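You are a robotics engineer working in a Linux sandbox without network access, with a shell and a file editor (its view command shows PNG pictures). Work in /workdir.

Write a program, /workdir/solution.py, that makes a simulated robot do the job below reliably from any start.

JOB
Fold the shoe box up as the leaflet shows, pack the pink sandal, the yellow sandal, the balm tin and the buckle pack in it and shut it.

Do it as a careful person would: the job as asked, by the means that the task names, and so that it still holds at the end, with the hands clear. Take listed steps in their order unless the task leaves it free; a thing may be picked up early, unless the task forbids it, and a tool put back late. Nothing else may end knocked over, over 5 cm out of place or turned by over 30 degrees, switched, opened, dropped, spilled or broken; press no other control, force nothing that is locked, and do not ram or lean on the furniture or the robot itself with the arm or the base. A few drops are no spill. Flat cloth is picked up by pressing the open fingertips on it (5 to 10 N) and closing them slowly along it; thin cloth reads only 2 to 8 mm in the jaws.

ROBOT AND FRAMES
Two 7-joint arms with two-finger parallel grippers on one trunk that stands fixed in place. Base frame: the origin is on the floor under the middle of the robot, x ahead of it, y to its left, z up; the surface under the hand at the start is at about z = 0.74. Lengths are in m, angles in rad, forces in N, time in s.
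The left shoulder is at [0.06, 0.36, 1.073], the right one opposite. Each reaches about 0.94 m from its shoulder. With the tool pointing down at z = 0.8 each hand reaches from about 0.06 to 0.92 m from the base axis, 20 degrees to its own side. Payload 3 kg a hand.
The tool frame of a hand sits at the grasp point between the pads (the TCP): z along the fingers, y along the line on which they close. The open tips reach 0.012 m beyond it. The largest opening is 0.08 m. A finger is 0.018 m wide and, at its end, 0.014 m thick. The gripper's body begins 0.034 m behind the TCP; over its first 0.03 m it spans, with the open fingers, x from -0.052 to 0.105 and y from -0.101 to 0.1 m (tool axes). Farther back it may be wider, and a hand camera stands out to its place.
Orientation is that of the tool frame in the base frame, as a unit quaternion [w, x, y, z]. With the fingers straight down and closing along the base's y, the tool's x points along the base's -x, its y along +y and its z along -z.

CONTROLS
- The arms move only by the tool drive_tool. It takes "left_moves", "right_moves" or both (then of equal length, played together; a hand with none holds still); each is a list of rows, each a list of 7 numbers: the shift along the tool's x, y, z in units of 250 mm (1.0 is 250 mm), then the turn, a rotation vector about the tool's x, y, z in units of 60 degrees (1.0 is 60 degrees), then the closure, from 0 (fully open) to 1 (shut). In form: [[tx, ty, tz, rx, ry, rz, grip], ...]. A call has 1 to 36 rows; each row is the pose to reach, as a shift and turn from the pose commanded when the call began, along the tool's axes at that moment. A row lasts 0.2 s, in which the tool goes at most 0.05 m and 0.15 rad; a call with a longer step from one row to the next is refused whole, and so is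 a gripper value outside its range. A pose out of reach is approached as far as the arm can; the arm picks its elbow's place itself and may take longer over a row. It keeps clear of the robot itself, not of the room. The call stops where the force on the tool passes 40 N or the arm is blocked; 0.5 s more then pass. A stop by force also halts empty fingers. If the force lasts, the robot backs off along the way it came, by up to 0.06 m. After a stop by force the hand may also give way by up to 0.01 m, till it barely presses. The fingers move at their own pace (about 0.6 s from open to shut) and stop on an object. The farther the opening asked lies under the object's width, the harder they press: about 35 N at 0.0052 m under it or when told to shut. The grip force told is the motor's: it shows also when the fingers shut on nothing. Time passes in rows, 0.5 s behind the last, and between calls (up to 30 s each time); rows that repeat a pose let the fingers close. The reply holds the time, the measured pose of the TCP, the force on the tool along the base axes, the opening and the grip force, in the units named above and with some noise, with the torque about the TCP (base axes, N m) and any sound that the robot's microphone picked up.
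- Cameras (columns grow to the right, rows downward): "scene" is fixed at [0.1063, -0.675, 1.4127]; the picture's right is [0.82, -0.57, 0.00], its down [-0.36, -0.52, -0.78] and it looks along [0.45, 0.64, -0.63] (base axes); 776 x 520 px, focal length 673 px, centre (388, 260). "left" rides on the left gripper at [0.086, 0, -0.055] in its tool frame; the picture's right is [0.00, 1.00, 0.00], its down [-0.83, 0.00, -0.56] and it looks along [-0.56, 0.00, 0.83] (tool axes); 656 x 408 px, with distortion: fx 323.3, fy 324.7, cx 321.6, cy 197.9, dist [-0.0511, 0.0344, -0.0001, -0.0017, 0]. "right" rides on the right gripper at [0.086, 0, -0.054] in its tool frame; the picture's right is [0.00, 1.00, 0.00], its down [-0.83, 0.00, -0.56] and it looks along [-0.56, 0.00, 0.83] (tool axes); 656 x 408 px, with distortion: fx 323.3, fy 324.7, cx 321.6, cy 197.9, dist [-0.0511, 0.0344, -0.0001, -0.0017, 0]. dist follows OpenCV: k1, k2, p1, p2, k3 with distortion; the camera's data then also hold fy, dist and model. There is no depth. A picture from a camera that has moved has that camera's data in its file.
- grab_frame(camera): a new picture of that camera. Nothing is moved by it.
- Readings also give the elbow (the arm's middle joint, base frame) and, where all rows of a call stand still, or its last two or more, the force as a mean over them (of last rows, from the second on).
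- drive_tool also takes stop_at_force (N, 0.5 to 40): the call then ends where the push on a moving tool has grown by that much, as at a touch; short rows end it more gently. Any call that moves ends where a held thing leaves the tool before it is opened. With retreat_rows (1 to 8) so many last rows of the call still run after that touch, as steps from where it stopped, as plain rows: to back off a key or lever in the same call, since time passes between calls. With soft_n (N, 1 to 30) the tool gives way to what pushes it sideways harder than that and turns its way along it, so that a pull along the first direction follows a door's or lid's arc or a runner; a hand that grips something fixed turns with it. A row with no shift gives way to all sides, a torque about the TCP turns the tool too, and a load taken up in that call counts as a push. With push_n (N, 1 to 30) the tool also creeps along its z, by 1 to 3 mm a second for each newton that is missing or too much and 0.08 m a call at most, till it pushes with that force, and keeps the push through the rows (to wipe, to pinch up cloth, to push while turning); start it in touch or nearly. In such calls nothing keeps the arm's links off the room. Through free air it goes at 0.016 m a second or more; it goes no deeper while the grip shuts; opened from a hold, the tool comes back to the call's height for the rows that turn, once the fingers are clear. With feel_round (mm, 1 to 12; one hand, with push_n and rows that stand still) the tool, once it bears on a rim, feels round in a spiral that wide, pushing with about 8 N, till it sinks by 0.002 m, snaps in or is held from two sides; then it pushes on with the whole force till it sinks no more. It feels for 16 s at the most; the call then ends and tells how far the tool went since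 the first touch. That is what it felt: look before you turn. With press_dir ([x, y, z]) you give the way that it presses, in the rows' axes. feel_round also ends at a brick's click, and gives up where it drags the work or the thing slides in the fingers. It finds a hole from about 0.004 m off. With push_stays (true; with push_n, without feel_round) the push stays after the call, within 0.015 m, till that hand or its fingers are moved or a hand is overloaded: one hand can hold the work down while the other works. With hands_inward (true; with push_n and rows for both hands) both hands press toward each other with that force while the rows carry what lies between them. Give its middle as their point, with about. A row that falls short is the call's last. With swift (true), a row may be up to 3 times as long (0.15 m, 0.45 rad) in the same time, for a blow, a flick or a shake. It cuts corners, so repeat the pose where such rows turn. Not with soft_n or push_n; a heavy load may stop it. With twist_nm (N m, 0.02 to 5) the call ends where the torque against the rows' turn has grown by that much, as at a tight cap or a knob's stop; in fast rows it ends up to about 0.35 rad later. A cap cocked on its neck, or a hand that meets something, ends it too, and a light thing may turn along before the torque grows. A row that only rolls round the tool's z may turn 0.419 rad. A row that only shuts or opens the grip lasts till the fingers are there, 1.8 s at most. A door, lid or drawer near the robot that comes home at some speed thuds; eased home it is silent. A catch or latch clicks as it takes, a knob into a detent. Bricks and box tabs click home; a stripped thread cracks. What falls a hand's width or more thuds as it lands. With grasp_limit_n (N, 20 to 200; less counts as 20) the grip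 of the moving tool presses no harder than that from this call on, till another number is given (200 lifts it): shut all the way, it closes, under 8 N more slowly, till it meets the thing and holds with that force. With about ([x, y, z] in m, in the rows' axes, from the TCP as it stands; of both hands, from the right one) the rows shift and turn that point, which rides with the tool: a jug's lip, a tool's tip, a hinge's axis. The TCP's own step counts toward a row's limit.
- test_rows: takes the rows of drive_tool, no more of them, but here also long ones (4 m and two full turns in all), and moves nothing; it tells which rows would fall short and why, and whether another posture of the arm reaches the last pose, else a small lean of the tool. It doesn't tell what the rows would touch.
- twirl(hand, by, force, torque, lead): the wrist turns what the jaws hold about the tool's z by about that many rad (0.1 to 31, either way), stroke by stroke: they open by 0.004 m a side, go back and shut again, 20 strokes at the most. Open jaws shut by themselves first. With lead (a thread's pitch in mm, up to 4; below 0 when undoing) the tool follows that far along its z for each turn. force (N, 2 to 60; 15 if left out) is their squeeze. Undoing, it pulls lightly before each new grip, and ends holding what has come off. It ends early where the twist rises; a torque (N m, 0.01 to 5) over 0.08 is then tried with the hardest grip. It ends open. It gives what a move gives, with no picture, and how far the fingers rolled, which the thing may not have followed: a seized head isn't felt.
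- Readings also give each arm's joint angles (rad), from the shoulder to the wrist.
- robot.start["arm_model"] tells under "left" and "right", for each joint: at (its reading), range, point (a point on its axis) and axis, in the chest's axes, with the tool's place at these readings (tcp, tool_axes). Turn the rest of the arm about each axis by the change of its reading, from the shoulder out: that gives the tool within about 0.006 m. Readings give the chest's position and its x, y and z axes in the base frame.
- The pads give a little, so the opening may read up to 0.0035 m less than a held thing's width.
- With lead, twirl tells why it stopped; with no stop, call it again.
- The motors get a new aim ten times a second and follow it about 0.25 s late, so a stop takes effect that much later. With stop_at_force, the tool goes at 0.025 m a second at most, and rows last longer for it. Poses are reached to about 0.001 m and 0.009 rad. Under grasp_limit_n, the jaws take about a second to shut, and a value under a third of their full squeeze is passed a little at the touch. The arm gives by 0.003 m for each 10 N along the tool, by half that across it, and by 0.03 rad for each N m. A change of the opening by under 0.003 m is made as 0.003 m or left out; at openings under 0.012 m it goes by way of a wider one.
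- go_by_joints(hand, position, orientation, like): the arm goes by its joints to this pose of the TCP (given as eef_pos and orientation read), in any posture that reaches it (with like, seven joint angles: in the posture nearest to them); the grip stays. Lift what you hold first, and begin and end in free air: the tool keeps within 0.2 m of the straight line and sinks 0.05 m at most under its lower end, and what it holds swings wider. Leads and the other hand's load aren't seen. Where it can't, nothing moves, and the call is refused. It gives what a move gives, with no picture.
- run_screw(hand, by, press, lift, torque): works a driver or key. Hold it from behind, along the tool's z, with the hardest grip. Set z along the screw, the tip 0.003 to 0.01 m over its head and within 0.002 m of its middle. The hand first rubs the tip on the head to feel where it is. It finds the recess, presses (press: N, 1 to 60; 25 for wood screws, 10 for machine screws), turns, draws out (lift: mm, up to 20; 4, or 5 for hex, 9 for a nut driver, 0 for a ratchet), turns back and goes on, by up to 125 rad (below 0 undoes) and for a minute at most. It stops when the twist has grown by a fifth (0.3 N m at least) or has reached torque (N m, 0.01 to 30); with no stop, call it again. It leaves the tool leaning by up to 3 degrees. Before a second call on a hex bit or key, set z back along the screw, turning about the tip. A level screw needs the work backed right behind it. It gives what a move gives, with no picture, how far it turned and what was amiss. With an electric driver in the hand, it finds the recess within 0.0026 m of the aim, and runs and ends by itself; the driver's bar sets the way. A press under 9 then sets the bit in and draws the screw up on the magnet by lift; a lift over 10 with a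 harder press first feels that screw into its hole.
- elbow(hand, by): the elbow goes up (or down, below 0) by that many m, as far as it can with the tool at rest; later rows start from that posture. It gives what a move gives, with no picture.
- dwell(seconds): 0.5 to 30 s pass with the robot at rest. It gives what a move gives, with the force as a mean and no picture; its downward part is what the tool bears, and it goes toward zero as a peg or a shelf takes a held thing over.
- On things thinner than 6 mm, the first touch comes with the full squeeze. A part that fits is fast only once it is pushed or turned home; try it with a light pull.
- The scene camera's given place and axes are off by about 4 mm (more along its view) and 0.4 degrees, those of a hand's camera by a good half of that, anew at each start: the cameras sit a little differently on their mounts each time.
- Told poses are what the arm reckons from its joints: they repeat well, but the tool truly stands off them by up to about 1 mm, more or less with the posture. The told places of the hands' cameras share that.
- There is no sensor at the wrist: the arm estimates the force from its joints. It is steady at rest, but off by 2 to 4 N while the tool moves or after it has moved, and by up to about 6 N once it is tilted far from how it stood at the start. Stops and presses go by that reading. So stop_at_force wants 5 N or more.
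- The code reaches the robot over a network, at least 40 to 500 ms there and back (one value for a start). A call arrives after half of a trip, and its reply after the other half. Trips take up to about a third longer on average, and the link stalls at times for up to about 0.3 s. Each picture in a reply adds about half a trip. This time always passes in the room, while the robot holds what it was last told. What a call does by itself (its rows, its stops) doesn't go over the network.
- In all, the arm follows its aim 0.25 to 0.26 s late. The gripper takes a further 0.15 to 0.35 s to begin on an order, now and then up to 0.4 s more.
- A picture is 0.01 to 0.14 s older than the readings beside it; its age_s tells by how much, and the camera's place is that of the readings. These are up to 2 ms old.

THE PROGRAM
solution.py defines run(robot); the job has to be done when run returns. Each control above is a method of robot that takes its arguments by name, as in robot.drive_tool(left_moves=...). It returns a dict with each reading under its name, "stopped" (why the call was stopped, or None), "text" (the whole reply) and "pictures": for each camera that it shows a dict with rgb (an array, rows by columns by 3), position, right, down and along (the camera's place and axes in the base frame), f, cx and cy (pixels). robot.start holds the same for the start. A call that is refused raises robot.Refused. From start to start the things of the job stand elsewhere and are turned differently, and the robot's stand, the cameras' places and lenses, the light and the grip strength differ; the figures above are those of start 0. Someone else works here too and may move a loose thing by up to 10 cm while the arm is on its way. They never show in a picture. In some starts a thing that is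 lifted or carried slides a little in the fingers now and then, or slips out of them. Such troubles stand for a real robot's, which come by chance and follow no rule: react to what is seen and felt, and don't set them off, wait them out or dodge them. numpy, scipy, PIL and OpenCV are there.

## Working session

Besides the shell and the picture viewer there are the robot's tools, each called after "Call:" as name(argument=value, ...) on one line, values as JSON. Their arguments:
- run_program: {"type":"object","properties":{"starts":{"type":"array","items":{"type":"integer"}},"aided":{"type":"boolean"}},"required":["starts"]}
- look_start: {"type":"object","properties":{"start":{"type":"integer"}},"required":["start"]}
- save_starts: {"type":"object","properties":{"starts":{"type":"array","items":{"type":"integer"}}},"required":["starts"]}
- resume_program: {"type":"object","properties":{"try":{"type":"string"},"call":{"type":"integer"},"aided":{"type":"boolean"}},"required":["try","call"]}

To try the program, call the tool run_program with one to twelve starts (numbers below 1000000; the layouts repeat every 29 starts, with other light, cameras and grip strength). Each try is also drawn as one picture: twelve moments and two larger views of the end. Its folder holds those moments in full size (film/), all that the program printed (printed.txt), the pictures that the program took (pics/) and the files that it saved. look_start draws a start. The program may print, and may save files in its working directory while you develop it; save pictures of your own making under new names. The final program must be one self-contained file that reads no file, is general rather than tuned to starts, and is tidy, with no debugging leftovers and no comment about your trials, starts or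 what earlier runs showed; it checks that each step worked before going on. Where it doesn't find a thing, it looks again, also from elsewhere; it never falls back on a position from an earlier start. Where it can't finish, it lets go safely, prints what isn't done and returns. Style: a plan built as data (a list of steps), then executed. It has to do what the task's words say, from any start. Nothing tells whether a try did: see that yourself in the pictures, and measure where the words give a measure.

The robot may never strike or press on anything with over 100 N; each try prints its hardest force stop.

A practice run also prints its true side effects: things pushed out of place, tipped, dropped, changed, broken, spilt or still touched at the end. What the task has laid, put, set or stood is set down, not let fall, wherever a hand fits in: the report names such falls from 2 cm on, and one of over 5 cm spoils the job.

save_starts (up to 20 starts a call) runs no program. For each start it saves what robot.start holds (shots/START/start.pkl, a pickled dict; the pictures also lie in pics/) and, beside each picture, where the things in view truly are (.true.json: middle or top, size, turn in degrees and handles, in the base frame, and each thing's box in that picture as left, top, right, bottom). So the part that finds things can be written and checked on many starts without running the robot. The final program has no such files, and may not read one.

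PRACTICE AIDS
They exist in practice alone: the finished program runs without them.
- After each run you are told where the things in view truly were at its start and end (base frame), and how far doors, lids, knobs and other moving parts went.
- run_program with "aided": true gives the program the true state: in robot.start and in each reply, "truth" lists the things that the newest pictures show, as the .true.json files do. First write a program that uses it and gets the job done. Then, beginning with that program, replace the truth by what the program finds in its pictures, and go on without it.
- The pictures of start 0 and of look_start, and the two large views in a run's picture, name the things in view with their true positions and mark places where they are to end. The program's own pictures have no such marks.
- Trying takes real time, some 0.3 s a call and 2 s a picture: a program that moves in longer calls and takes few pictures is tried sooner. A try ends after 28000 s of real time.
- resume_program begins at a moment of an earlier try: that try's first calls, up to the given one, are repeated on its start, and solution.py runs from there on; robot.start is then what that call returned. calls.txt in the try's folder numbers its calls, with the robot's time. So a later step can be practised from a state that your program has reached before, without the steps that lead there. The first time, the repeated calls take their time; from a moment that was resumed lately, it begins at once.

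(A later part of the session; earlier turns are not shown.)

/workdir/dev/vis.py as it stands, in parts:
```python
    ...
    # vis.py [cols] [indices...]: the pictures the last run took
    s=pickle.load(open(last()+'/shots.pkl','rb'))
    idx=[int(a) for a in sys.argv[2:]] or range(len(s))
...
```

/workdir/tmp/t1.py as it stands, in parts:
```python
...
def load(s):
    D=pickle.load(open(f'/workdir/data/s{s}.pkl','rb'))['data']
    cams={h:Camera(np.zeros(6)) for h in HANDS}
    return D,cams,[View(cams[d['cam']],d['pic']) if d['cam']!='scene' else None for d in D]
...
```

```bash
cd /workdir; cat src/b_view.py src/c_box.py
```

```text
# ---------------------------------------------------------------------------------------------------- pictures

class Chart:
    """A square grid laid over a part of the room's ground plan."""

    def __init__(self, x0, x1, y0, y1, cell):
        self.corner, self.cell = vec(x0, y0), cell
        self.points = np.dstack(np.meshgrid(np.arange(x0, x1, cell), np.arange(y0, y1, cell)))
        self.shape = self.points.shape[:2]

    @classmethod
    def around(cls, centre, radius, cell):
        return cls(centre[0] - radius, centre[0] + radius, centre[1] - radius, centre[1] + radius, cell)

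    def cells(self, points):
        return ((np.asarray(points)[..., :2] - self.corner) / self.cell).astype(np.float32)

    def paint(self, polygons, margin=0):
        mask = np.zeros(self.shape, np.uint8)
        for polygon in polygons:
            cv2.fillPoly(mask, [np.round(self.cells(polygon) * 16).astype(np.int32)], 1, shift=4)
        return self.distance(mask) <= margin if margin else mask > 0

    def distance(self, mask):
        """How far each cell lies from the mask."""
        return cv2.distanceTransform((mask == 0).astype(np.uint8), cv2.DIST_L2, 5) * self.cell

    def read(self, layer, points):
        return sample(layer, self.cells(points))


def sample(image, pixels):
    """The image's values at an array of (column, row); zero outside it."""
    flat = pixels.reshape(-1, pixels.shape[-2], 2).astype(np.float32)
    values = cv2.remap(np.asarray(image, np.float32), flat, None, cv2.INTER_LINEAR)
    return values.reshape(pixels.shape[:-1] + image.shape[2:])


@dataclass
class Camera:
    """What has been learnt of a camera: its error on the mount (shift, turn) and the table's tint in it."""
    mount: np.ndarray
    tint: np.ndarray = None


class View:
    """One picture of a hand camera, with its colours told relative to the table's."""

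    def __init__(self, camera, picture):
        self.camera = camera
        self.told_place = np.array(picture['position']) * 1000 - TABLE_HEIGHT * Z
        self.told_axes = np.array([picture['right'], picture['down'], picture['along']])
        self.focus = vec(picture['f'], picture['fy'])
        self.centre = vec(picture['cx'], picture['cy'])
        self.distortion = picture['dist']
        rgb = cv2.GaussianBlur(picture['rgb'].astype(np.float32), (0, 0), 0.8)
        self.light = np.log(rgb.mean(2) + 4)
        self.green_over_red = rgb[..., 1] - rgb[..., 0]
        tint = np.log((rgb[..., [0, 2]] + 4) / (rgb[..., [1]] + 4))
        if camera.tint is None:
            warm = (tint[..., 0] > -0.1) & (tint[..., 0] - tint[..., 1] > 0.15) & (rgb[..., 1] > 60)
            camera.tint = np.median(tint[warm], axis=0)
        red, blue = np.moveaxis(tint - camera.tint, 2, 0)
        self.teal = red < -0.35
        self.table = (np.hypot(red, blue) < 0.09) & (blue < 0.06) & (rgb[..., 1] > 25)
        self.colours = {
            'pink': np.clip(np.minimum(red / 0.25, blue / 0.15), 0, 1),
            'yellow': np.clip((-blue - 0.2 - 1.5 * np.maximum(red, 0)) / 0.3, 0, 1),
            'white': np.clip(blue / 0.16, -0.5, 1) * (red > -0.17) * (red < 0.2) * (rgb[..., 1] > 20),
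        }

    def frame(self):
        shift, turn = np.split(self.camera.mount, 2)
        return self.told_place + shift @ self.told_axes, turn_about(turn, 1) @ self.told_axes

    def project(self, points):
        """Pixels of points in the room; points that are out of sight go far off the picture."""
        place, axes = self.frame()
        local = (points - place) @ axes.T
        x, y = np.moveaxis(local[..., :2] / np.maximum(local[..., 2:], 1), -1, 0)
        k1, k2, p1, p2, k3 = self.distortion
        r2 = np.minimum(x * x + y * y, 2.5)
        radial = 1 + r2 * (k1 + r2 * (k2 + r2 * k3))
        bent = np.stack([x * radial + 2 * p1 * x * y + p2 * (r2 + 2 * x * x),
                         y * radial + 2 * p2 * x * y + p1 * (r2 + 2 * y * y)], -1)
        return np.where((r2 < 2.5)[..., None], bent * self.focus + self.centre, -1000)

    def charted(self, layer, chart, height=0):
        """A layer of the picture, laid out on the chart as if all it shows lay at this height."""
        return sample(layer, self.project(np.dstack([chart.points, np.full(chart.shape, height)])))

    def shadow(self, points, height=0):
        """The places at this height that lie in line with the points and the camera."""
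        place = self.frame()[0]
        stretch = (place[2] - height) / np.maximum(place[2] - points[..., 2:], 15)
        return place[:2] + (points[..., :2] - place[:2]) * stretch


# ---------------------------------------------------------------------------------------------------- the box

HALF_CARD = 1.5
FAR, NEAR = 1, -1


@dataclass
class Panel:
    """A piece of the blank, in the flat blank's (u, v)."""
    parent: str
    outward: np.ndarray     # from its crease toward its free edge
    crease: float           # the crease's distance from the box's middle
    outline: np.ndarray
    cuts: list              # the outline's sides that are cut edges


def blank_panels():
    def mirrored(half):
        return half + [(-u, v) for u, v in reversed(half)]

    panels = {
        'floor': Panel(None, Z, 0, rectangle(-106.5, 106.5, -81.5, 81.5), []),
        'front wall': Panel('floor', Y, 81.5, rectangle(-107.4, 107.4, 81.5, 130.5), [1, 3]),
        'wall top': Panel('front wall', Y, 130.5, rectangle(-104, 104, 130.5, 137.3), []),
        'inner wall': Panel('wall top', Y, 137.3, vec(*mirrored(
            [(104, 137.3), (101, 185), (77, 185), (75, 188), (43, 188), (41, 185)])), [0, 1, 3, 5, 7, 9, 10]),
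        'back wall': Panel('floor', -Y, 81.5, rectangle(-106, 106, -130.7, -81.5), [1, 3]),
        'lid': Panel('back wall', -Y, 130.7, rectangle(-102, 102, -283.7, -130.7), []),
        'flap': Panel('lid', -Y, 283.7, vec(*mirrored([(97.3, -283.7), (85.7, -324.4)])), [0, 1, 2]),
    }
    for end, name in ((FAR, 'far'), (NEAR, 'near')):
        flip = vec(end, 1)
        panels[f'{name} side'] = Panel('floor', end * X, 106.5, flip * rectangle(106.5, 155.7, -78.5, 78.5), [1])
        panels[f'{name} front ear'] = Panel(f'{name} side', Y, 78.5, flip * vec(
            (110, 78.5), (153.7, 78.5), (153.7, 119), (143.3, 138.7), (110, 138.7)), [1, 2, 3])
        panels[f'{name} back ear'] = Panel(f'{name} side', -Y, 78.5, flip * vec(
            (110, -78.5), (153.7, -78.5), (153.7, -116), (143, -134.6), (110, -134.6)), [1, 2, 3])
        panels[f'{name} wing'] = Panel('lid', end * X, 102, flip * vec(
            (102, -135.5), (109.5, -138), (119, -144), (130.5, -157.5), (143.2, -181), (143.2, -261), (102, -277.4)),
            [1, 2, 3, 4, 5])
    return panels


PANELS = blank_panels()


def edge_marks():
    """Points along the blank's cut edges and creases: panel, crease ('' at a cut), place, direction, outward normal."""
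    marks = []

    def along_edge(panel, crease, a, b, outward):
        length = np.linalg.norm(b - a)
        for s in np.linspace(3, length - 3, max(2, int(length / 4))):
            marks.append((panel, crease, (*(a + s * (b - a) / length), HALF_CARD), (*(b - a) / length, 0), outward))

    for name, panel in PANELS.items():
        sense = np.sign(cv2.contourArea(panel.outline.astype(np.float32), oriented=True))
        for side in panel.cuts:
            a, b = np.roll(panel.outline, -side, axis=0)[:2]
            along_edge(name, '', a, b, sense * vec(b[1] - a[1], a[0] - b[0], 0) / np.linalg.norm(b - a))
        if panel.parent:
            a, b = panel.outline[np.abs(panel.outline @ panel.outward[:2] - panel.crease) < 0.1]
            for owner, outward in ((name, -panel.outward), (panel.parent, panel.outward)):
                along_edge(owner, name, a + outward[:2], b + outward[:2], outward)
    return [np.array(column) for column in zip(*marks)]


MARK_PANEL, MARK_CREASE, MARK_PLACE, MARK_ALONG, MARK_OUT = edge_marks()
MARKS_OF = {name: np.flatnonzero(MARK_PANEL == name) for name in PANELS}


class Box:
    """Where the box stands and how far each of its creases is folded."""

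    def __init__(self, pose, angles=None):
        self.pose = np.array(pose, float)
        self.angles = dict(angles or dict.fromkeys(PANELS, 0.0))

    def varied(self, names, values):
        """A copy with the pose and the named creases' angles taken from values."""
        return Box(values[:3], self.angles | dict(zip(names, values[3:])))

    def values(self, names):
        return np.r_[self.pose, [self.angles[name] for name in names]]

    def frames(self):
        """For each panel the turn and shift that take its flat coordinates into the room."""
        frames = {None: (rz(self.pose[2]), vec(*self.pose[:2], 0))}
        for name, panel in PANELS.items():
            turn, shift = frames[panel.parent]
            if self.angles[name]:
                fold = turn_about((panel.outward[1], -panel.outward[0], 0), self.angles[name])
                pivot = panel.outward * panel.crease + HALF_CARD * Z
                turn, shift = turn @ fold, shift + turn @ (pivot - fold @ pivot)
            frames[name] = turn, shift
        del frames[None]
        return frames

    def polygons(self):
        return [PANELS[name].outline @ turn[:, :2].T + HALF_CARD * turn[:, 2] + shift
                for name, (turn, shift) in self.frames().items()]

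    def marks(self, eye, offsets=0):
        """The edge marks in the room, each on that face of the card which looks toward the eye."""
        flat = MARK_PLACE + offsets
        points = np.empty_like(flat)
        for name, (turn, shift) in self.frames().items():
            facing = np.sign((eye - shift) @ turn[:, 2] - HALF_CARD)
            points[MARKS_OF[name]] = (flat[MARKS_OF[name]] + facing * HALF_CARD * Z) @ turn.T + shift
        return points

    def hides(self, eye, points):
        """Which of the points some panel hides from the eye."""
        hidden = np.zeros(len(points), bool)
        for name, (turn, shift) in self.frames().items():
            start, ends = (eye - shift) @ turn - HALF_CARD * Z, (points - shift) @ turn - HALF_CARD * Z
            behind = np.flatnonzero(ends[:, 2] * np.sign(start[2]) < -0.5)
            crossings = ends[behind] + (start - ends[behind]) * (ends[behind, 2:] / (ends[behind, 2:] - start[2]))
            outline = PANELS[name].outline.astype(np.float32)
            hidden[behind] |= np.array([cv2.pointPolygonTest(outline, (u, v), True) > -2 for u, v, _ in crossings], bool)
        return hidden


class Silhouette:
    """Compares the card seen in some views with the outline that a guess of the box would have in them."""

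    def __init__(self, views, chart, leaflet_x=np.inf):
        self.chart, self.layers = chart, []
        for view in views:
            eye = view.frame()[0]
            nearness = eye[2] ** 2 / (eye[2] ** 2 + ((chart.points - eye[:2]) ** 2).sum(2))
            teal = view.charted(view.teal, chart) * nearness * (chart.points[..., 0] < leaflet_x)
            table = view.charted(view.table, chart) * nearness
            self.layers.append((view, teal.sum(), table - teal))

    def mismatch(self, box):
        """The area in which guess and pictures disagree, as a share of the card that is seen."""
        polygons = box.polygons()
        wrong = sum(seen + layer[self.chart.paint([view.shadow(polygon) for polygon in polygons])].sum()
                    for view, seen, layer in self.layers)
        return wrong / (1 + sum(seen for _, seen, _ in self.layers))

    def fit(self, box, names, step):
        values, _ = descend(lambda values: self.mismatch(box.varied(names, values)), box.values(names),
                            [step, step, step / 4] + [8] * len(names), int(np.log2(step)) + 1)
        return box.varied(names, values)

    def scan(self, box, name):
        """The best angle of one crease over its whole range; a tie goes to the angle expected."""
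        guesses = [box.varied([name], [*box.pose, angle]) for angle in range(-40 if 'ear' in name else 0, 140, 5)]
        return min(guesses, key=lambda guess: self.mismatch(guess) + 2e-5 * abs(guess.angles[name] - box.angles[name]))


def find_edges(view, box, reach):
    """Where the card's colour ends, within reach (pixels) of each visible mark: marks, pixels and normals."""
    eye = view.frame()[0]
    points = box.marks(eye)
    pixels = view.project(points)
    along = view.project(box.marks(eye, MARK_ALONG)) - pixels
    normals = along[:, ::-1] * (1, -1) / (np.linalg.norm(along, axis=1, keepdims=True) + 1e-9)
    spread = ((view.project(box.marks(eye, MARK_OUT)) - pixels) * normals).sum(1)
    normals *= np.sign(spread)[:, None]
    steps = np.arange(-reach - 2, reach + 2.1, 0.5)
    lines = pixels[:, None] + steps[:, None] * normals[:, None]
    colour, teal = sample(view.green_over_red, lines), sample(view.teal, lines)
    inside = sample(np.ones_like(view.light), lines).min(1) > 0.99
    drop = (colour[:, :-4] - colour[:, 4:]) / (np.abs(colour[:, :-4]) + 25)
    slope = (colour[:, :-4] - colour[:, 4:]) * (teal[:, :-4] > 0.5) * (drop > 0.2)
    best = (slope * np.exp(-0.5 * (steps[2:-2] / reach) ** 2))[:, 1:-1].argmax(1) + 1
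    before, peak, after = (np.take_along_axis(colour[:, :-4] - colour[:, 4:], best[:, None] + k, 1)[:, 0] for k in (-1, 0, 1))
    offset = steps[2:-2][best] + 0.25 * np.clip((after - before) / np.maximum(2 * peak - before - after, 1e-3), -2, 2)
    found = inside & (slope[np.arange(len(best)), best] > 0) & (np.abs(spread) > 0.2)
    found &= np.isin(MARK_CREASE, [''] + [name for name, angle in box.angles.items() if angle > 45])
    found &= ~box.hides(eye, points) & ~box.hides(eye, box.marks(eye, -3 * MARK_OUT))
    return np.flatnonzero(found), (pixels + offset[:, None] * normals)[found], normals[found]


def fit_edges(views, box, names=(), cameras=()):
    """Fits the pose, the named creases and the cameras' mounts to the card's cut edges; counts the marks met."""
    start = np.r_[box.values(names), *(camera.mount for camera in cameras)]
    prior = np.r_[box.values(names), np.zeros(6 * len(cameras))]
    doubt = np.r_[5, 5, 2, [4] * len(names), [0.7, 0.7, 0.7, 0.08, 0.08, 0.08] * len(cameras)]

    def adopt(values):
        for k, camera in enumerate(cameras):
            camera.mount = values[3 + len(names) + 6 * k:][:6].copy()
        return box.varied(names, values)

    def misses(values):
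        guess = adopt(values)
        return [((view.project(guess.marks(view.frame()[0])[marks]) - pixels) * normals).sum(1)
                for view, (marks, pixels, normals) in zip(views, edges)]

    def residuals(values):
        miss = np.concatenate(misses(values))
        return np.r_[np.sign(miss) * softness * np.sqrt(np.log1p((miss / softness) ** 2)), (values - prior) / doubt]

    for reach, softness in ((10, 3.0), (5, 1.2), (3, 0.6)):
        edges = [find_edges(view, adopt(start), reach) for view in views]
        start = least_squares(residuals, start, x_scale=doubt, max_nfev=8).x
    met = np.concatenate([marks[np.abs(miss) < 1.5] for (marks, _, _), miss in zip(edges, misses(start))])
    return adopt(start), met


def find_blank(views):
    """The flat blank, looked for all over the table; None if there is too little card in sight."""
    chart = Chart(100, 1000, -650, 650, 4)
    teal = np.max([view.charted(view.teal, chart) for view in views], axis=0) > 0.5
    count, labels, stats, _ = cv2.connectedComponentsWithStats(teal.astype(np.uint8))
    if count < 2 or stats[1:, cv2.CC_STAT_AREA].max() * chart.cell ** 2 < 70000:
        return None
    middle = chart.points[labels == 1 + stats[1:, cv2.CC_STAT_AREA].argmax()].mean(0)
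    silhouette = Silhouette(views, chart)
    guesses = [Box((*placed((*middle, yaw), (0, 60)), yaw)) for yaw in range(-180, 180, 15)]
    fits = [silhouette.fit(guess, [], 8) for guess in sorted(guesses, key=silhouette.mismatch)[:4]]
    return fit_edges(views, min(fits, key=silhouette.mismatch))[0]


def track_box(views, box, moved, leaflet_x):
    """Follows the box into new views, in which the creases named in moved may stand at any angle."""
    silhouette = Silhouette(views, Chart.around(placed(box.pose, (0, -60)), 450, 3), leaflet_x)
    box = silhouette.fit(box, [], 16)
    for _ in range(2 if moved else 0):
        for name in moved:
            box = silhouette.scan(box, name)
        box = silhouette.fit(box, moved, 4)
    box, met = fit_edges(views, box, [name for name in PANELS if name in moved or box.angles[name]])
    return box, met, silhouette.mismatch(box)
```

```bash
cd /workdir; cat src/d_things.py; awk '$1>=185 && $1<=216' runs/061_start16/log.txt | cut -c1-330; ls runs/061_start16 runs/061_start16/film
```

```text
# ---------------------------------------------------------------------------------------------------- the things

@dataclass
class Shape:
    """How a thing looks, in its own frame: x along it, z up from the table."""
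    colour: str
    size: tuple         # length, width, height
    level: float        # the height at which most of its colour lies
    turns: int          # how many headings a search has to try
    patches: list       # polygons in space, each with its strength in the colour

    def footprint(self, pose):
        return placed(pose, rectangle(-0.5, 0.5, -0.5, 0.5) * self.size[:2])


def ribbon(points, across, strength=1.0):
    return [(vec(a, b, b + across, a + across), strength) for a, b in zip(points, points[1:])]


def sandal_shape(colour):
    half_turn = np.linspace(0, 180, 8)
    middle_strap = [vec(-7, -3 + 17.5 * cos(a), 8 + 25 * sin(a)) for a in half_turn]
    toe_strap = [vec(22, -1 + 21 * cos(a), 8 + 19 * sin(a)) for a in half_turn]
    patches = ribbon(middle_strap, 15 * X) + ribbon(toe_strap, 18 * X)
    for radius in (15, 17.5):
        heel = [vec(-43 - radius * sin(a), -3 + radius * cos(a), 28) for a in half_turn]
        patches += ribbon([heel[0] + 20 * X, *heel, heel[-1] + 20 * X], 11 * Z)
    for y in (13, -19):
        patches += ribbon([vec(-35, y, 8), vec(-35, y, 28)], 12 * X)
    sole = [(-61, -3), (-55, 9), (-42, 15), (-8, 14), (24, 22), (42, 20), (55, 11), (61, -1),
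            (55, -13), (42, -21), (22, -24), (-8, -21), (-42, -21), (-55, -15), (-61, -3)]
    rim = ribbon([vec(x, y, 4) for x, y in sole], 4 * Z, 0.5)
    return Shape(colour, (122, 48, 39), 25, 24, rim + patches)


def tin_shape():
    discs = [(vec(*[(radius * cos(a), radius * sin(a), 21) for a in range(0, 360, 15)]), strength)
             for radius, strength in ((23.5, 1.0), (20, 0.0))]
    return Shape('white', (48, 48, 21), 21, 1, discs)


def pack_shape():
    faces = [(rectangle(-25.5, 25.5, -16.5, 16.5), 1.0), (rectangle(-14.5, -3.5, 0, 12), 0.2), (rectangle(3.5, 14.5, 0, 12), 0.2)]
    return Shape('white', (52, 34, 22), 22, 24, [(np.c_[corners, [22] * 4], strength) for corners, strength in faces])


SHAPES = {'pink sandal': sandal_shape('pink'), 'yellow sandal': sandal_shape('yellow'),
          'balm tin': tin_shape(), 'buckle pack': pack_shape()}


def drawn(shape, pose, chart, view=None):
    """The shape's colour on a chart at its level, as the view would show it or as seen from straight above."""
    image = np.zeros(chart.shape, np.float32)
    corners = placed(pose, np.vstack([polygon for polygon, _ in shape.patches]))
    cells = np.round(chart.cells(view.shadow(corners, shape.level) if view else corners) * 16).astype(np.int32)
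    for polygon, strength in shape.patches:
        cv2.fillConvexPoly(image, cells[:len(polygon)], strength, shift=4)
        cells = cells[len(polygon):]
    return cv2.GaussianBlur(image, (0, 0), 1.5 / chart.cell)


def match(shape, view, pose):
    """Refines a thing's pose in a view; also gives the likeness, at most 1."""
    chart = Chart.around(pose, shape.size[0] * 0.5 + 35, 0.8)
    layer = cv2.GaussianBlur(view.charted(view.colours[shape.colour], chart, shape.level), (0, 0), 1)
    window = chart.paint([shape.footprint(pose)], 9 if shape.colour == 'white' else 30)
    seen = layer[window] - layer[window].mean()

    def unlikeness(values):
        expected = drawn(shape, values, chart, view)[window]
        expected -= expected.mean()
        return -(seen @ expected) / np.sqrt((seen @ seen + 0.002 * seen.size) * (expected @ expected) + 1e-9)

    pose, lowest = descend(unlikeness, pose, (3, 3, 6 * (shape.turns > 1)), 4)
    if shape.colour != 'white':
        return pose, -lowest
    distance = chart.distance(chart.paint([shape.footprint(pose)]))
    standing_free = view.charted(view.table | view.teal, chart, shape.level)[(distance > 8) & (distance < 22)].mean()
    return pose, -lowest * min(1, 0.2 + standing_free)


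def spot(shape, view, chart):
    """The likeliest pose of a thing within the chart, and its likeness."""
    layer = cv2.GaussianBlur(view.charted(view.colours[shape.colour], chart, shape.level), (0, 0), 1 / chart.cell)
    patch = Chart.around((0, 0), shape.size[0] * 0.55 + 6, chart.cell)
    area = patch.shape[0] * patch.shape[1]
    half = patch.cells((0, 0))
    mean, square = (cv2.matchTemplate(image, np.ones(patch.shape, np.float32), cv2.TM_CCORR) for image in (layer, layer ** 2))
    spread = np.sqrt(np.maximum(square - mean ** 2 / area, 0) + 0.002 * area)
    guesses = []
    for yaw in np.arange(shape.turns) * 360 / shape.turns:
        template = drawn(shape, (0, 0, yaw), patch)
        template -= template.mean()
        _, likeness, _, cell = cv2.minMaxLoc(cv2.matchTemplate(layer, template / np.linalg.norm(template), cv2.TM_CCORR) / spread)
        guesses.append((likeness, (*(chart.corner + (cell + half) * chart.cell), yaw)))
    return max((match(shape, view, pose) for _, pose in sorted(guesses)[-4:]), key=lambda found: found[1])


# ---------------------------------------------------------------------------------------------------- the table

ROOM = Chart(100, 1000, -700, 700, 2)
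REACH = 770
SHOULDER = {'left': vec(60, 360), 'right': vec(60, -360)}
KEEP_CLEAR = [rectangle(-182, 182, -285, 165), rectangle(-115, 115, -338, 200), rectangle(-40, 40, -450, 290)]
NEEDS_TABLE = vec((-170, 52), (-158, -248))
NEEDS_ROOM = vec((160, 150), (205, 90), (205, 40), (205, -10), (205, -60), (205, -110), (192, -215), (192, -280))


class Table:
    """The table top as a survey shows it: its near edge, what stands on it for good, and where it is bare."""

    def __init__(self, views, covered):
        x, y = np.moveaxis(ROOM.points, 2, 0)
        seen = np.max([view.charted(view.table, ROOM) for view in views], axis=0) > 0.5
        seen = cv2.morphologyEx(seen.astype(np.uint8), cv2.MORPH_CLOSE, np.ones((2, 2), np.uint8))
        seen = cv2.morphologyEx(seen, cv2.MORPH_OPEN, np.ones((5, 5), np.uint8)) > 0
        self.edge = np.percentile(x[0, seen[np.abs(y[:, 0]) < 450].argmax(1)], 30)
        ground = (seen | ROOM.paint(covered, 6)) & (x >= self.edge)
        fixed = (~ground & (x > self.edge + 10) & (y < 460)).astype(np.uint8)
        fixed = cv2.morphologyEx(fixed, cv2.MORPH_OPEN, np.ones((11, 11), np.uint8)) > 0
        self.room = ROOM.distance(fixed) - ROOM.distance(~fixed)
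        self.inland = ROOM.distance(fixed | (x < self.edge) | (~ground & (y >= 460)))
        self.leaflet_x = x[fixed & (x > self.edge + 250) & (np.abs(y) < 300)].min()

    def margin(self, pose):
        """The room to spare for the hands, between the table's edge and the leaflet, with the blank at this pose."""
        return min(placed(pose, NEEDS_TABLE)[:, 0].min() - self.edge, ROOM.read(self.room, placed(pose, NEEDS_ROOM)).min())

    def work_pose(self, obstacles):
        """The best pose of the blank for folding it, sparing the obstacles (polygons) where that costs little."""
        def merit(pose):
            in_the_way = sum(overlap(polygon, work_zone(pose)) for polygon in obstacles)
            return (min(self.margin(pose), 12) - 2 * in_the_way
                    - 0.05 * abs(pose[1] - 80) - 0.25 * abs(pose[2]) - 0.02 * abs(pose[0] - 500))

        return vec(*max(((x, y, yaw) for x in np.arange(self.edge + 160, self.edge + 290, 4)
                         for y in range(50, 111, 15) for yaw in range(-8, 9, 2)), key=merit))


def work_zone(pose):
    return [placed(pose, polygon) for polygon in KEEP_CLEAR]


def overlap(polygon, others):
    """Whether a convex polygon meets any of the other convex polygons."""
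    return any(cv2.intersectConvexConvex(np.float32(polygon), np.float32(other))[0] > 0 for other in others)
185 pic 38 left
186 378s square_up:878 | l [-0.7 159.4 150.3] F[-4.1 0.7 0. ] g77.9 | r [-4.4 -59.9 100.7] F[-0.7 -0.3 0.4] g0.0
187 382s square_up:878 | l [-0.3 -39.2 111.2] F[-1.2 0.6 -2.3] g77.9 | r [1.5 -340.1 150.8] F[1.2 0.2 0.7] g79.9
188 pic 39 right
189 384s square_up:880 | l [-0.1 -40.3 18.4] F[-1.2 0.2 -1. ] g77.9 | r [2.3 -340.5 150.8] F[-0.5 0. 1.4] g79.9
190 386s square_up:881 | l [0.3 -40.7 14.7] F[-6.4 5.7 16. ] g78.2 | r [2. -340.4 151. ] F[-0.7 -0.1 1.8] g79.9
191 388s square_up:883 | l [-9.6 -50.8 14.7] F[4.7 3.7 12.8] g78.2 | r [2.2 -340.3 150.9] F[-0.6 0.1 1.8] g79.9
192 389s square_up:885 | l [-0.3 -39.6 103.8] F[0.7 0.5 -1.6] g77.9 | r [23.4 -328.4 150.7] F[0.5 -1.4 1.5] g79.9
193 392s square_up:885 | l [0.9 160.7 149.2] F[-0.8 1.7 -0.9] g77.9 | r [0.5 -280. 150.2] F[-1.1 -1.2 -0.3] g79.9
194 pic 40 left
195 pic 41 right
196 395s hold:810 | l [-0.5 159.9 150.1] F[-0.7 1.2 -1. ] g77.9 | r [0. -195.1 110.3] F[-1.9 0.9 2.7] g69.0
197 pic 42 left
198 398s hold:816 | l [-1. 160. 150.1] F[-0.6 0.9 -0.9] g77.9 | r [0.2 -195.3 17.9] F[-2.4 0.5 2. ] g69.0
199 400s hold:817 | l [-1.4 159.9 150.4] F[-1. 1.1 -1.1] g77.9 | r [0.9 -194.5 15.8] F[-7.6 -4.4 20.6] g69.0
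200 403s roll_front:1078 | l [-0.8 210.3 102.1] F[-0.5 0.5 0.2] g39.9 | r [1. -194.5 15.8] F[-8. -4.5 21.5] g69.0
201 406s roll_front:1079 | l [-0.9 117. 105.6] F[-1.2 2.8 0.5] g39.6 | r [1. -194.5 15.8] F[-8.1 -4.5 22.5] g69.0
202 412s roll_front:1081 | l [-0.7 68.2 48.2] F[-0.6 -1.9 3.1] g40.3 | r [1. -194.5 15.8] F[-8. -4.7 21.5] g69.0
203 415s roll_front:1083 | l [-0.1 64.2 23.5] F[0.1 2.4 5.3] g41.3 | r [1. -194.5 15.8] F[-8.6 -4.9 23.5] g69.0
204 416s roll_front:1083 | l [-0.8 72.7 20.5] F[0.6 2.4 -1.1] g26.1 | r [1.3 -194. 15.8] F[-8.2 -4.3 21.8] g69.0
205 417s roll_front:1083 | l [-0.8 75.1 21.6] F[-1.3 3. 0.2] g20.5 | r [1.3 -194. 15.8] F[-7.8 -4.2 21.3] g69.0
206 418s roll_front:1086 | l [-1. 76.2 20.5] F[-1.6 10.2 -0.2] g19.1 | r [1.4 -194.1 15.8] F[-7.8 -4.4 21.6] g69.0
207 420s roll_front:1086 | l [-0.8 78.1 21.8] F[-0.4 11.5 -1.3] g15.8 | r [1.5 -194.1 15.8] F[-7.4 -4.7 21.4] g69.0
208 420s roll_front:1086 | l [-0.7 79.3 21.2] F[0.4 6.4 -2.6] g15.5 | r [1.6 -194.2 15.8] F[-8. -6.8 22. ] g69.0
209 422s roll_front:1086 | l [-1.2 80.4 22. ] F[-0.4 7.4 -0.8] g14.9 | r [1.6 -194.3 15.8] F[-7.3 -5.7 21.6] g69.0
210 423s roll_front:1086 | l [-0.7 79.8 20.9] F[-0.3 8.5 0. ] g12.2 | r [1.7 -194.4 15.8] F[-6.8 -5.7 20.9] g69.0
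211 424s roll_front:1086 | l [-0.6 79.5 20.7] F[-0.3 10.6 -1.7] g10.2 | r [1.8 -194.4 15.8] F[-6.6 -5.5 20.9] g69.0
212 427s roll_front:1087 | l [0.1 77.6 109.9] F[-3.9 1.1 0. ] g30.4 | r [1.8 -194.5 15.8] F[-6.9 -6.3 20.8] g69.0
213 431s roll_front:1089 | l [0.3 159.3 149.4] F[-1.7 0.6 -0.9] g79.9 | r [1.8 -194.4 15.8] F[-7.3 -6.2 21.2] g69.0
214 pic 43 left
215 432s withdraw:834 | l [2. 159.9 149.5] F[-0.5 1.1 -0.8] g79.9 | r [-1.4 -192.7 101.6] F[-0.4 1.1 2.2] g69.0
216 433s withdraw:836 | l [2.1 160. 149.5] F[-0.5 0.9 -0.8] g79.9 | r [-1.5 -192.8 110.2] F[-2.8 0.2 0.8] g69.0
runs/061_start16:
calls.txt
film
film.png
log.txt
notes.txt
pics
printed.txt
shots.pkl
solution.py
states.pkl

runs/061_start16/film:
00_0s.png
01_27s.png
02_54s.png
03_79s.png
04_104s.png
05_135s.png
06_165s.png
07_212s.png
08_268s.png
09_336s.png
10_419s.png
11_512s.png
```

```bash
cd /workdir; cat tmp/show.py; cat dev/roll2.py; cat dev/e12.py; ls runs | tail -30
```

```text
import sys; sys.path.insert(0,'/workdir/dev')
from vis import *
# show.py cols start:idx,idx ...
ims=[]
for a in sys.argv[2:]:
    s,idx=a.split(':'); D=pickle.load(open(f'/workdir/data/s{s}.pkl','rb'))['data']
    for i in idx.split(','):
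        p=D[int(i)]['pic']; im=p['rgb'][:,:,::-1].copy()
        if 'dist' not in p: im=cv2.resize(im,(609,408),interpolation=cv2.INTER_AREA)
        cv2.putText(im,f"{s}:{i} {D[int(i)]['tag']}",(5,25),0,0.7,(0,0,255),2); ims.append(im)
cv2.imwrite('/workdir/tmp/a.png',grid(ims,int(sys.argv[1])))
def run(robot):
    b = Bot(robot); b.snap('left', False); b.fix(); b.g['left'] = 40
    for v, z, g in ((65, 20, 40), (73, 20, 24), (76, 20, 0)):
        mv(b, 'left', [(A(0, v, z), DOWN, g)] * 2, step=4, tag=f'{g}'); b.snap('left')
    for t in (4, 8, 12, 16, 8, 0):
        R = rx(-t) @ DOWN; gap = b.last['left_finger_gap'] * 1000
        mv(b, 'left', [(A(0, 83, 8) - R @ A(0, gap / 2, 12), R, 0)] * 2, step=4, tag=f't{t}'); b.snap('left')
    mv(b, 'left', [(A(0, 78, 20), DOWN, 0), (A(0, 78, 20), DOWN, 30)], tag='open'); b.snap('left')
    mv(b, 'left', [(A(0, 78, 130), DOWN, 30)], tag='up'); b.snap('left')
    b.save()
def run(robot):
    b = Bot(robot); b.snap('left', False); b.fix()
    f = Fold('left', DOWN, (0, 1), 81.5, 0, 103.5)
    z0 = lift2(b, f, to=15, d=7, more=1, rest=3); b.fix()
    mv(b, 'left', [f.pose(r, z0 + z) for r, z in ((110, 3), (108, 1), (106, .3), (104, 0), (102, 0), (100, 0))] + arc(f, 5, 88, 8, squeeze=4, tilt=lambda a: np.clip(a * .5 - 2, 3, 33), da=3.5), tag='raise')
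    mv(b, 'left', [f.pose(40, 85, 33), f.pose(75, 65, 25), f.pose(100, 65, 20), f.pose(110, 120, 3, 38)], quiet=True)
    hold(b, 'right', 0, -195, rx(8) @ RH); b.snap('left'); b.fix()
    g = 40
    def up(a):
        r, z = f.face(103.5, a)
        return A(0, 81.5 + r + 14 + g / 2, z - 12 + 12), DOWN, g
    s = up(30)
    mv(b, 'left', [(s[0] + A(0, 5, 50), DOWN, g), (s[0] + A(0, 5, 0), DOWN, g)] + [up(a) for a in np.arange(30, 91, 5)], tag='up'); b.snap('left')
    for phis in ((10, 20, 30, 40, 50), (60, 70, 80, 90), (100, 110), (120, 130)):
        mv(b, 'left', [roll_pose(p, g) for p in phis], step=5, tag=f'{phis[-1]}'); b.snap('left'); b.snap('scene', False)
    b.save()
035_start16
036_start16
037_start16
038_start16
039_start16
040_start16
041_start16
042_start16
043_start16
044_start16
045_start16
046_start16
047_start16
048_start16
049_start16
050_start16
051_start16
052_start16
053_start16
054_start16
055_start16
056_start16
057_start16
058_start16
059_start16
060_start0
060_start21
060_start5
060_start8
061_start16
```

```bash
cd /workdir; cat > tmp/shots.py <<'E'
#!/usr/bin/env python3
# shots.py RUN cols idx idx ... [crop x0,y0,x1,y1] -> tmp/a.png
import sys, glob, pickle, cv2, numpy as np
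d = glob.glob(f'/workdir/runs/{sys.argv[1]}*')[0]; S = pickle.load(open(d + '/shots.pkl', 'rb')); cols = int(sys.argv[2])
crop = [a for a in sys.argv[3:] if ',' in a]; ims = []
for i in [int(a) for a in sys.argv[3:] if ',' not in a]:
    im = cv2.imdecode(S[i]['pic']['rgb'], 1)[:, :, ::-1].copy()
    if crop:
        x0, y0, x1, y1 = map(int, crop[0].split(',')); im = cv2.resize(im[y0:y1, x0:x1], None, fx=656 / (x1 - x0), fy=656 / (x1 - x0), interpolation=cv2.INTER_CUBIC)
    cv2.putText(im, f"{i} {S[i]['cam']} @{S[i]['n']}", (5, 20), 0, 0.6, (0, 0, 255), 2); ims.append(im)
while len(ims) % cols: ims.append(np.zeros_like(ims[0]))
cv2.imwrite('/workdir/tmp/a.png', np.vstack([np.hstack(ims[i:i + cols]) for i in range(0, len(ims), cols)]))
E
chmod +x tmp/shots.py; tmp/shots.py 061 2 42 43; ls runs/045_start16 runs/043_start16; cat runs/045_start16/printed.txt | cut -c1-260 | head -60; grep -n "def roll_pose" -A12 dev/*.py | head -30
```

```text
runs/043_start16:
calls.txt
film
film.png
log.txt
pics
printed.txt
shots.pkl
solution.py

runs/045_start16:
calls.txt
film
film.png
log.txt
pics
printed.txt
shots.pkl
solution.py
2 40 l [ 0.2 65.9 18.7] e[ 0.2  0.9 -1.3] F[ 0.2 -0.8  1.9] g41.3 | r z15.7 F[-6.9 -4.1 21. ]
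3   [left] box [0. 0. 1.] yaw -175.0 tilt 0 iw=44 fw=90.4 wt=97.7 lbe=88.8 rbe=86.8
4 24 l [-0.5 74.3 17.1] e[-0.5  1.3 -2.9] F[ 0.3 -3.1  0.6] g26.4 | r z15.7 F[-7.8 -0.1 22.1]
5   [left] box [-1.  3.  2.] yaw -175.0 tilt 1 iw=62.8 fw=88.7 l=1.9 wt=96.4 bw=-2.4 lbe=88.8 rbe=86.8
6 0 l [-0.1 75.1 17.2] e[-0.1 -0.9 -2.8] F[-1.5 -6.3  1.2] g24.1 | r z15.7 F[-7.6  0.2 22.1]
7   [left] box [-1.  3.  2.] yaw -175.0 tilt 0 iw=71.1 fw=88.7 l=0.7 wt=90.7 bw=-0.9 lbe=88.8 rbe=86.8
8 t4 l [-0.2 76.3 18.4] e[-0.2  4.5 -2.4] F[0.3 4.4 0.3] g21.8 | r z15.7 F[-7.9 -0.2 22.2]
9   [left] box [-1.  3.  2.] yaw -175.0 tilt 0 iw=77.5 fw=88.6 l=1.2 wt=86.4 bw=-1.5 lbe=88.8 rbe=86.8
10 t8 l [-0.3 78.7 18.7] e[-0.3  4.9 -2.7] F[-0.5  5.4 -0.7] g18.2 | r z15.7 F[-7.9 -0.9 22.5]
11   [left] box [-1.  3.  2.] yaw -175.0 tilt 0 fw=88.7 iw=88.3 l=1.6 wt=79.4 bw=-2.1 ls=90.1 lbe=88.8 rbe=86.8
12 t12 l [-0.7 80.5 19.2] e[-0.7  3.9 -2.4] F[-0.4  4.5  0.1] g15.5 | r z15.7 F[-7.4 -1.1 22.1]
13   [left] box [-1.  3.  3.] yaw -175.0 tilt 1 fw=89.1 iw=98.4 l=2.9 wt=73.4 bw=-3.7 ls=90.1 lbe=88.8 rbe=86.8
14 t16 l [-0.6 82.1 18.9] e[-0.6  3.2 -2.8] F[-2.4  3.9  0.1] g12.9 | r z16.1 F[-7.2 -1.3 22.4]
15   [left] box [-1.  2.  3.] yaw -175.0 tilt 1 fw=89.9 iw=109.2 l=4.7 wt=70.9 bw=-6.1 ls=90.1 lbe=88.8 rbe=86.8
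   ! heard: click, click
16 t8 l [-0.4 81.7 18.4] e[-0.4  3.5 -2.4] F[ 0.7  4.3 -1. ] g10.6 | r z16.1 F[-7.2 -1.  22.5]
17   [left] box [-1.  2.  3.] yaw -175.0 tilt 1 fw=89.6 iw=99.5 l=3.4 wt=80.9 bw=-4.4 ls=90.1 lbe=88.8 rbe=86.8
18 t0 l [-0.3 81.2 18.1] e[-0.3  3.5 -1.9] F[-2.5  7.1  0.4] g9.2 | r z16.1 F[-7.2 -1.4 22.7]
19   [left] box [-1.  2.  2.] yaw -175.0 tilt 0 fw=90.4 iw=96.4 wt=84.1 lbe=88.8 rbe=86.8
20 open l [-1.3 80.4 18.4] e[-1.3  2.4 -1.6] F[-1.1  2.6  2.2] g30.4 | r z16.1 F[-7.1 -1.3 22.5]
21   [left] box [-1.  2.  1.] yaw -175.0 tilt 0 fw=89.5 iw=94.7 wt=84.4 lbe=88.8 rbe=86.8
22 up l [ -0.6  79.8 127. ] e[-0.6  1.8 -3. ] F[-0.2  0.8 -1.1] g30.4 | r z16.1 F[-7.2 -1.4 22.6]
23   [left] box [-1.  2.  2.] yaw -175.0 tilt 0 wt=84.4 iw=94.7 fw=89.4 lbe=88.8 rbe=86.8
dev/prim.py:65:def roll_pose(phi, g, u=0, rho=32):
dev/prim.py-66-    """the left hand's pose with its inner finger on the inner wall, that being bent over by phi"""
dev/prim.py-67-    T2 = A(81.5 - 6.8 * sd(phi / 2), 50.5 + 6.8 * cd(phi / 2))
dev/prim.py-68-    r = rho + (14 if phi <= 90 else 0)
dev/prim.py-69-    v, z = T2 + r * A(-sd(phi), cd(phi)) + 1.5 * A(cd(phi), sd(phi))
dev/prim.py-70-    return A(u, v + (14 if phi <= 90 else 0) + g / 2, z + 12), DOWN, g
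dev/prim.py-71-
dev/prim.py-72-
dev/prim.py-73-def table(b, f, tilt=2.5):
dev/prim.py-74-    P = lambda r, h: f.pose(r, h, tilt)
dev/prim.py-75-    mv(b, f.hand, [P(f.L + 6, h) for h in (70, 15, 6, 3, 2, 1, 0, -1, -2, -2)], quiet=True)
dev/prim.py-76-    return f.tip(b)[1]
dev/prim.py-77-
```

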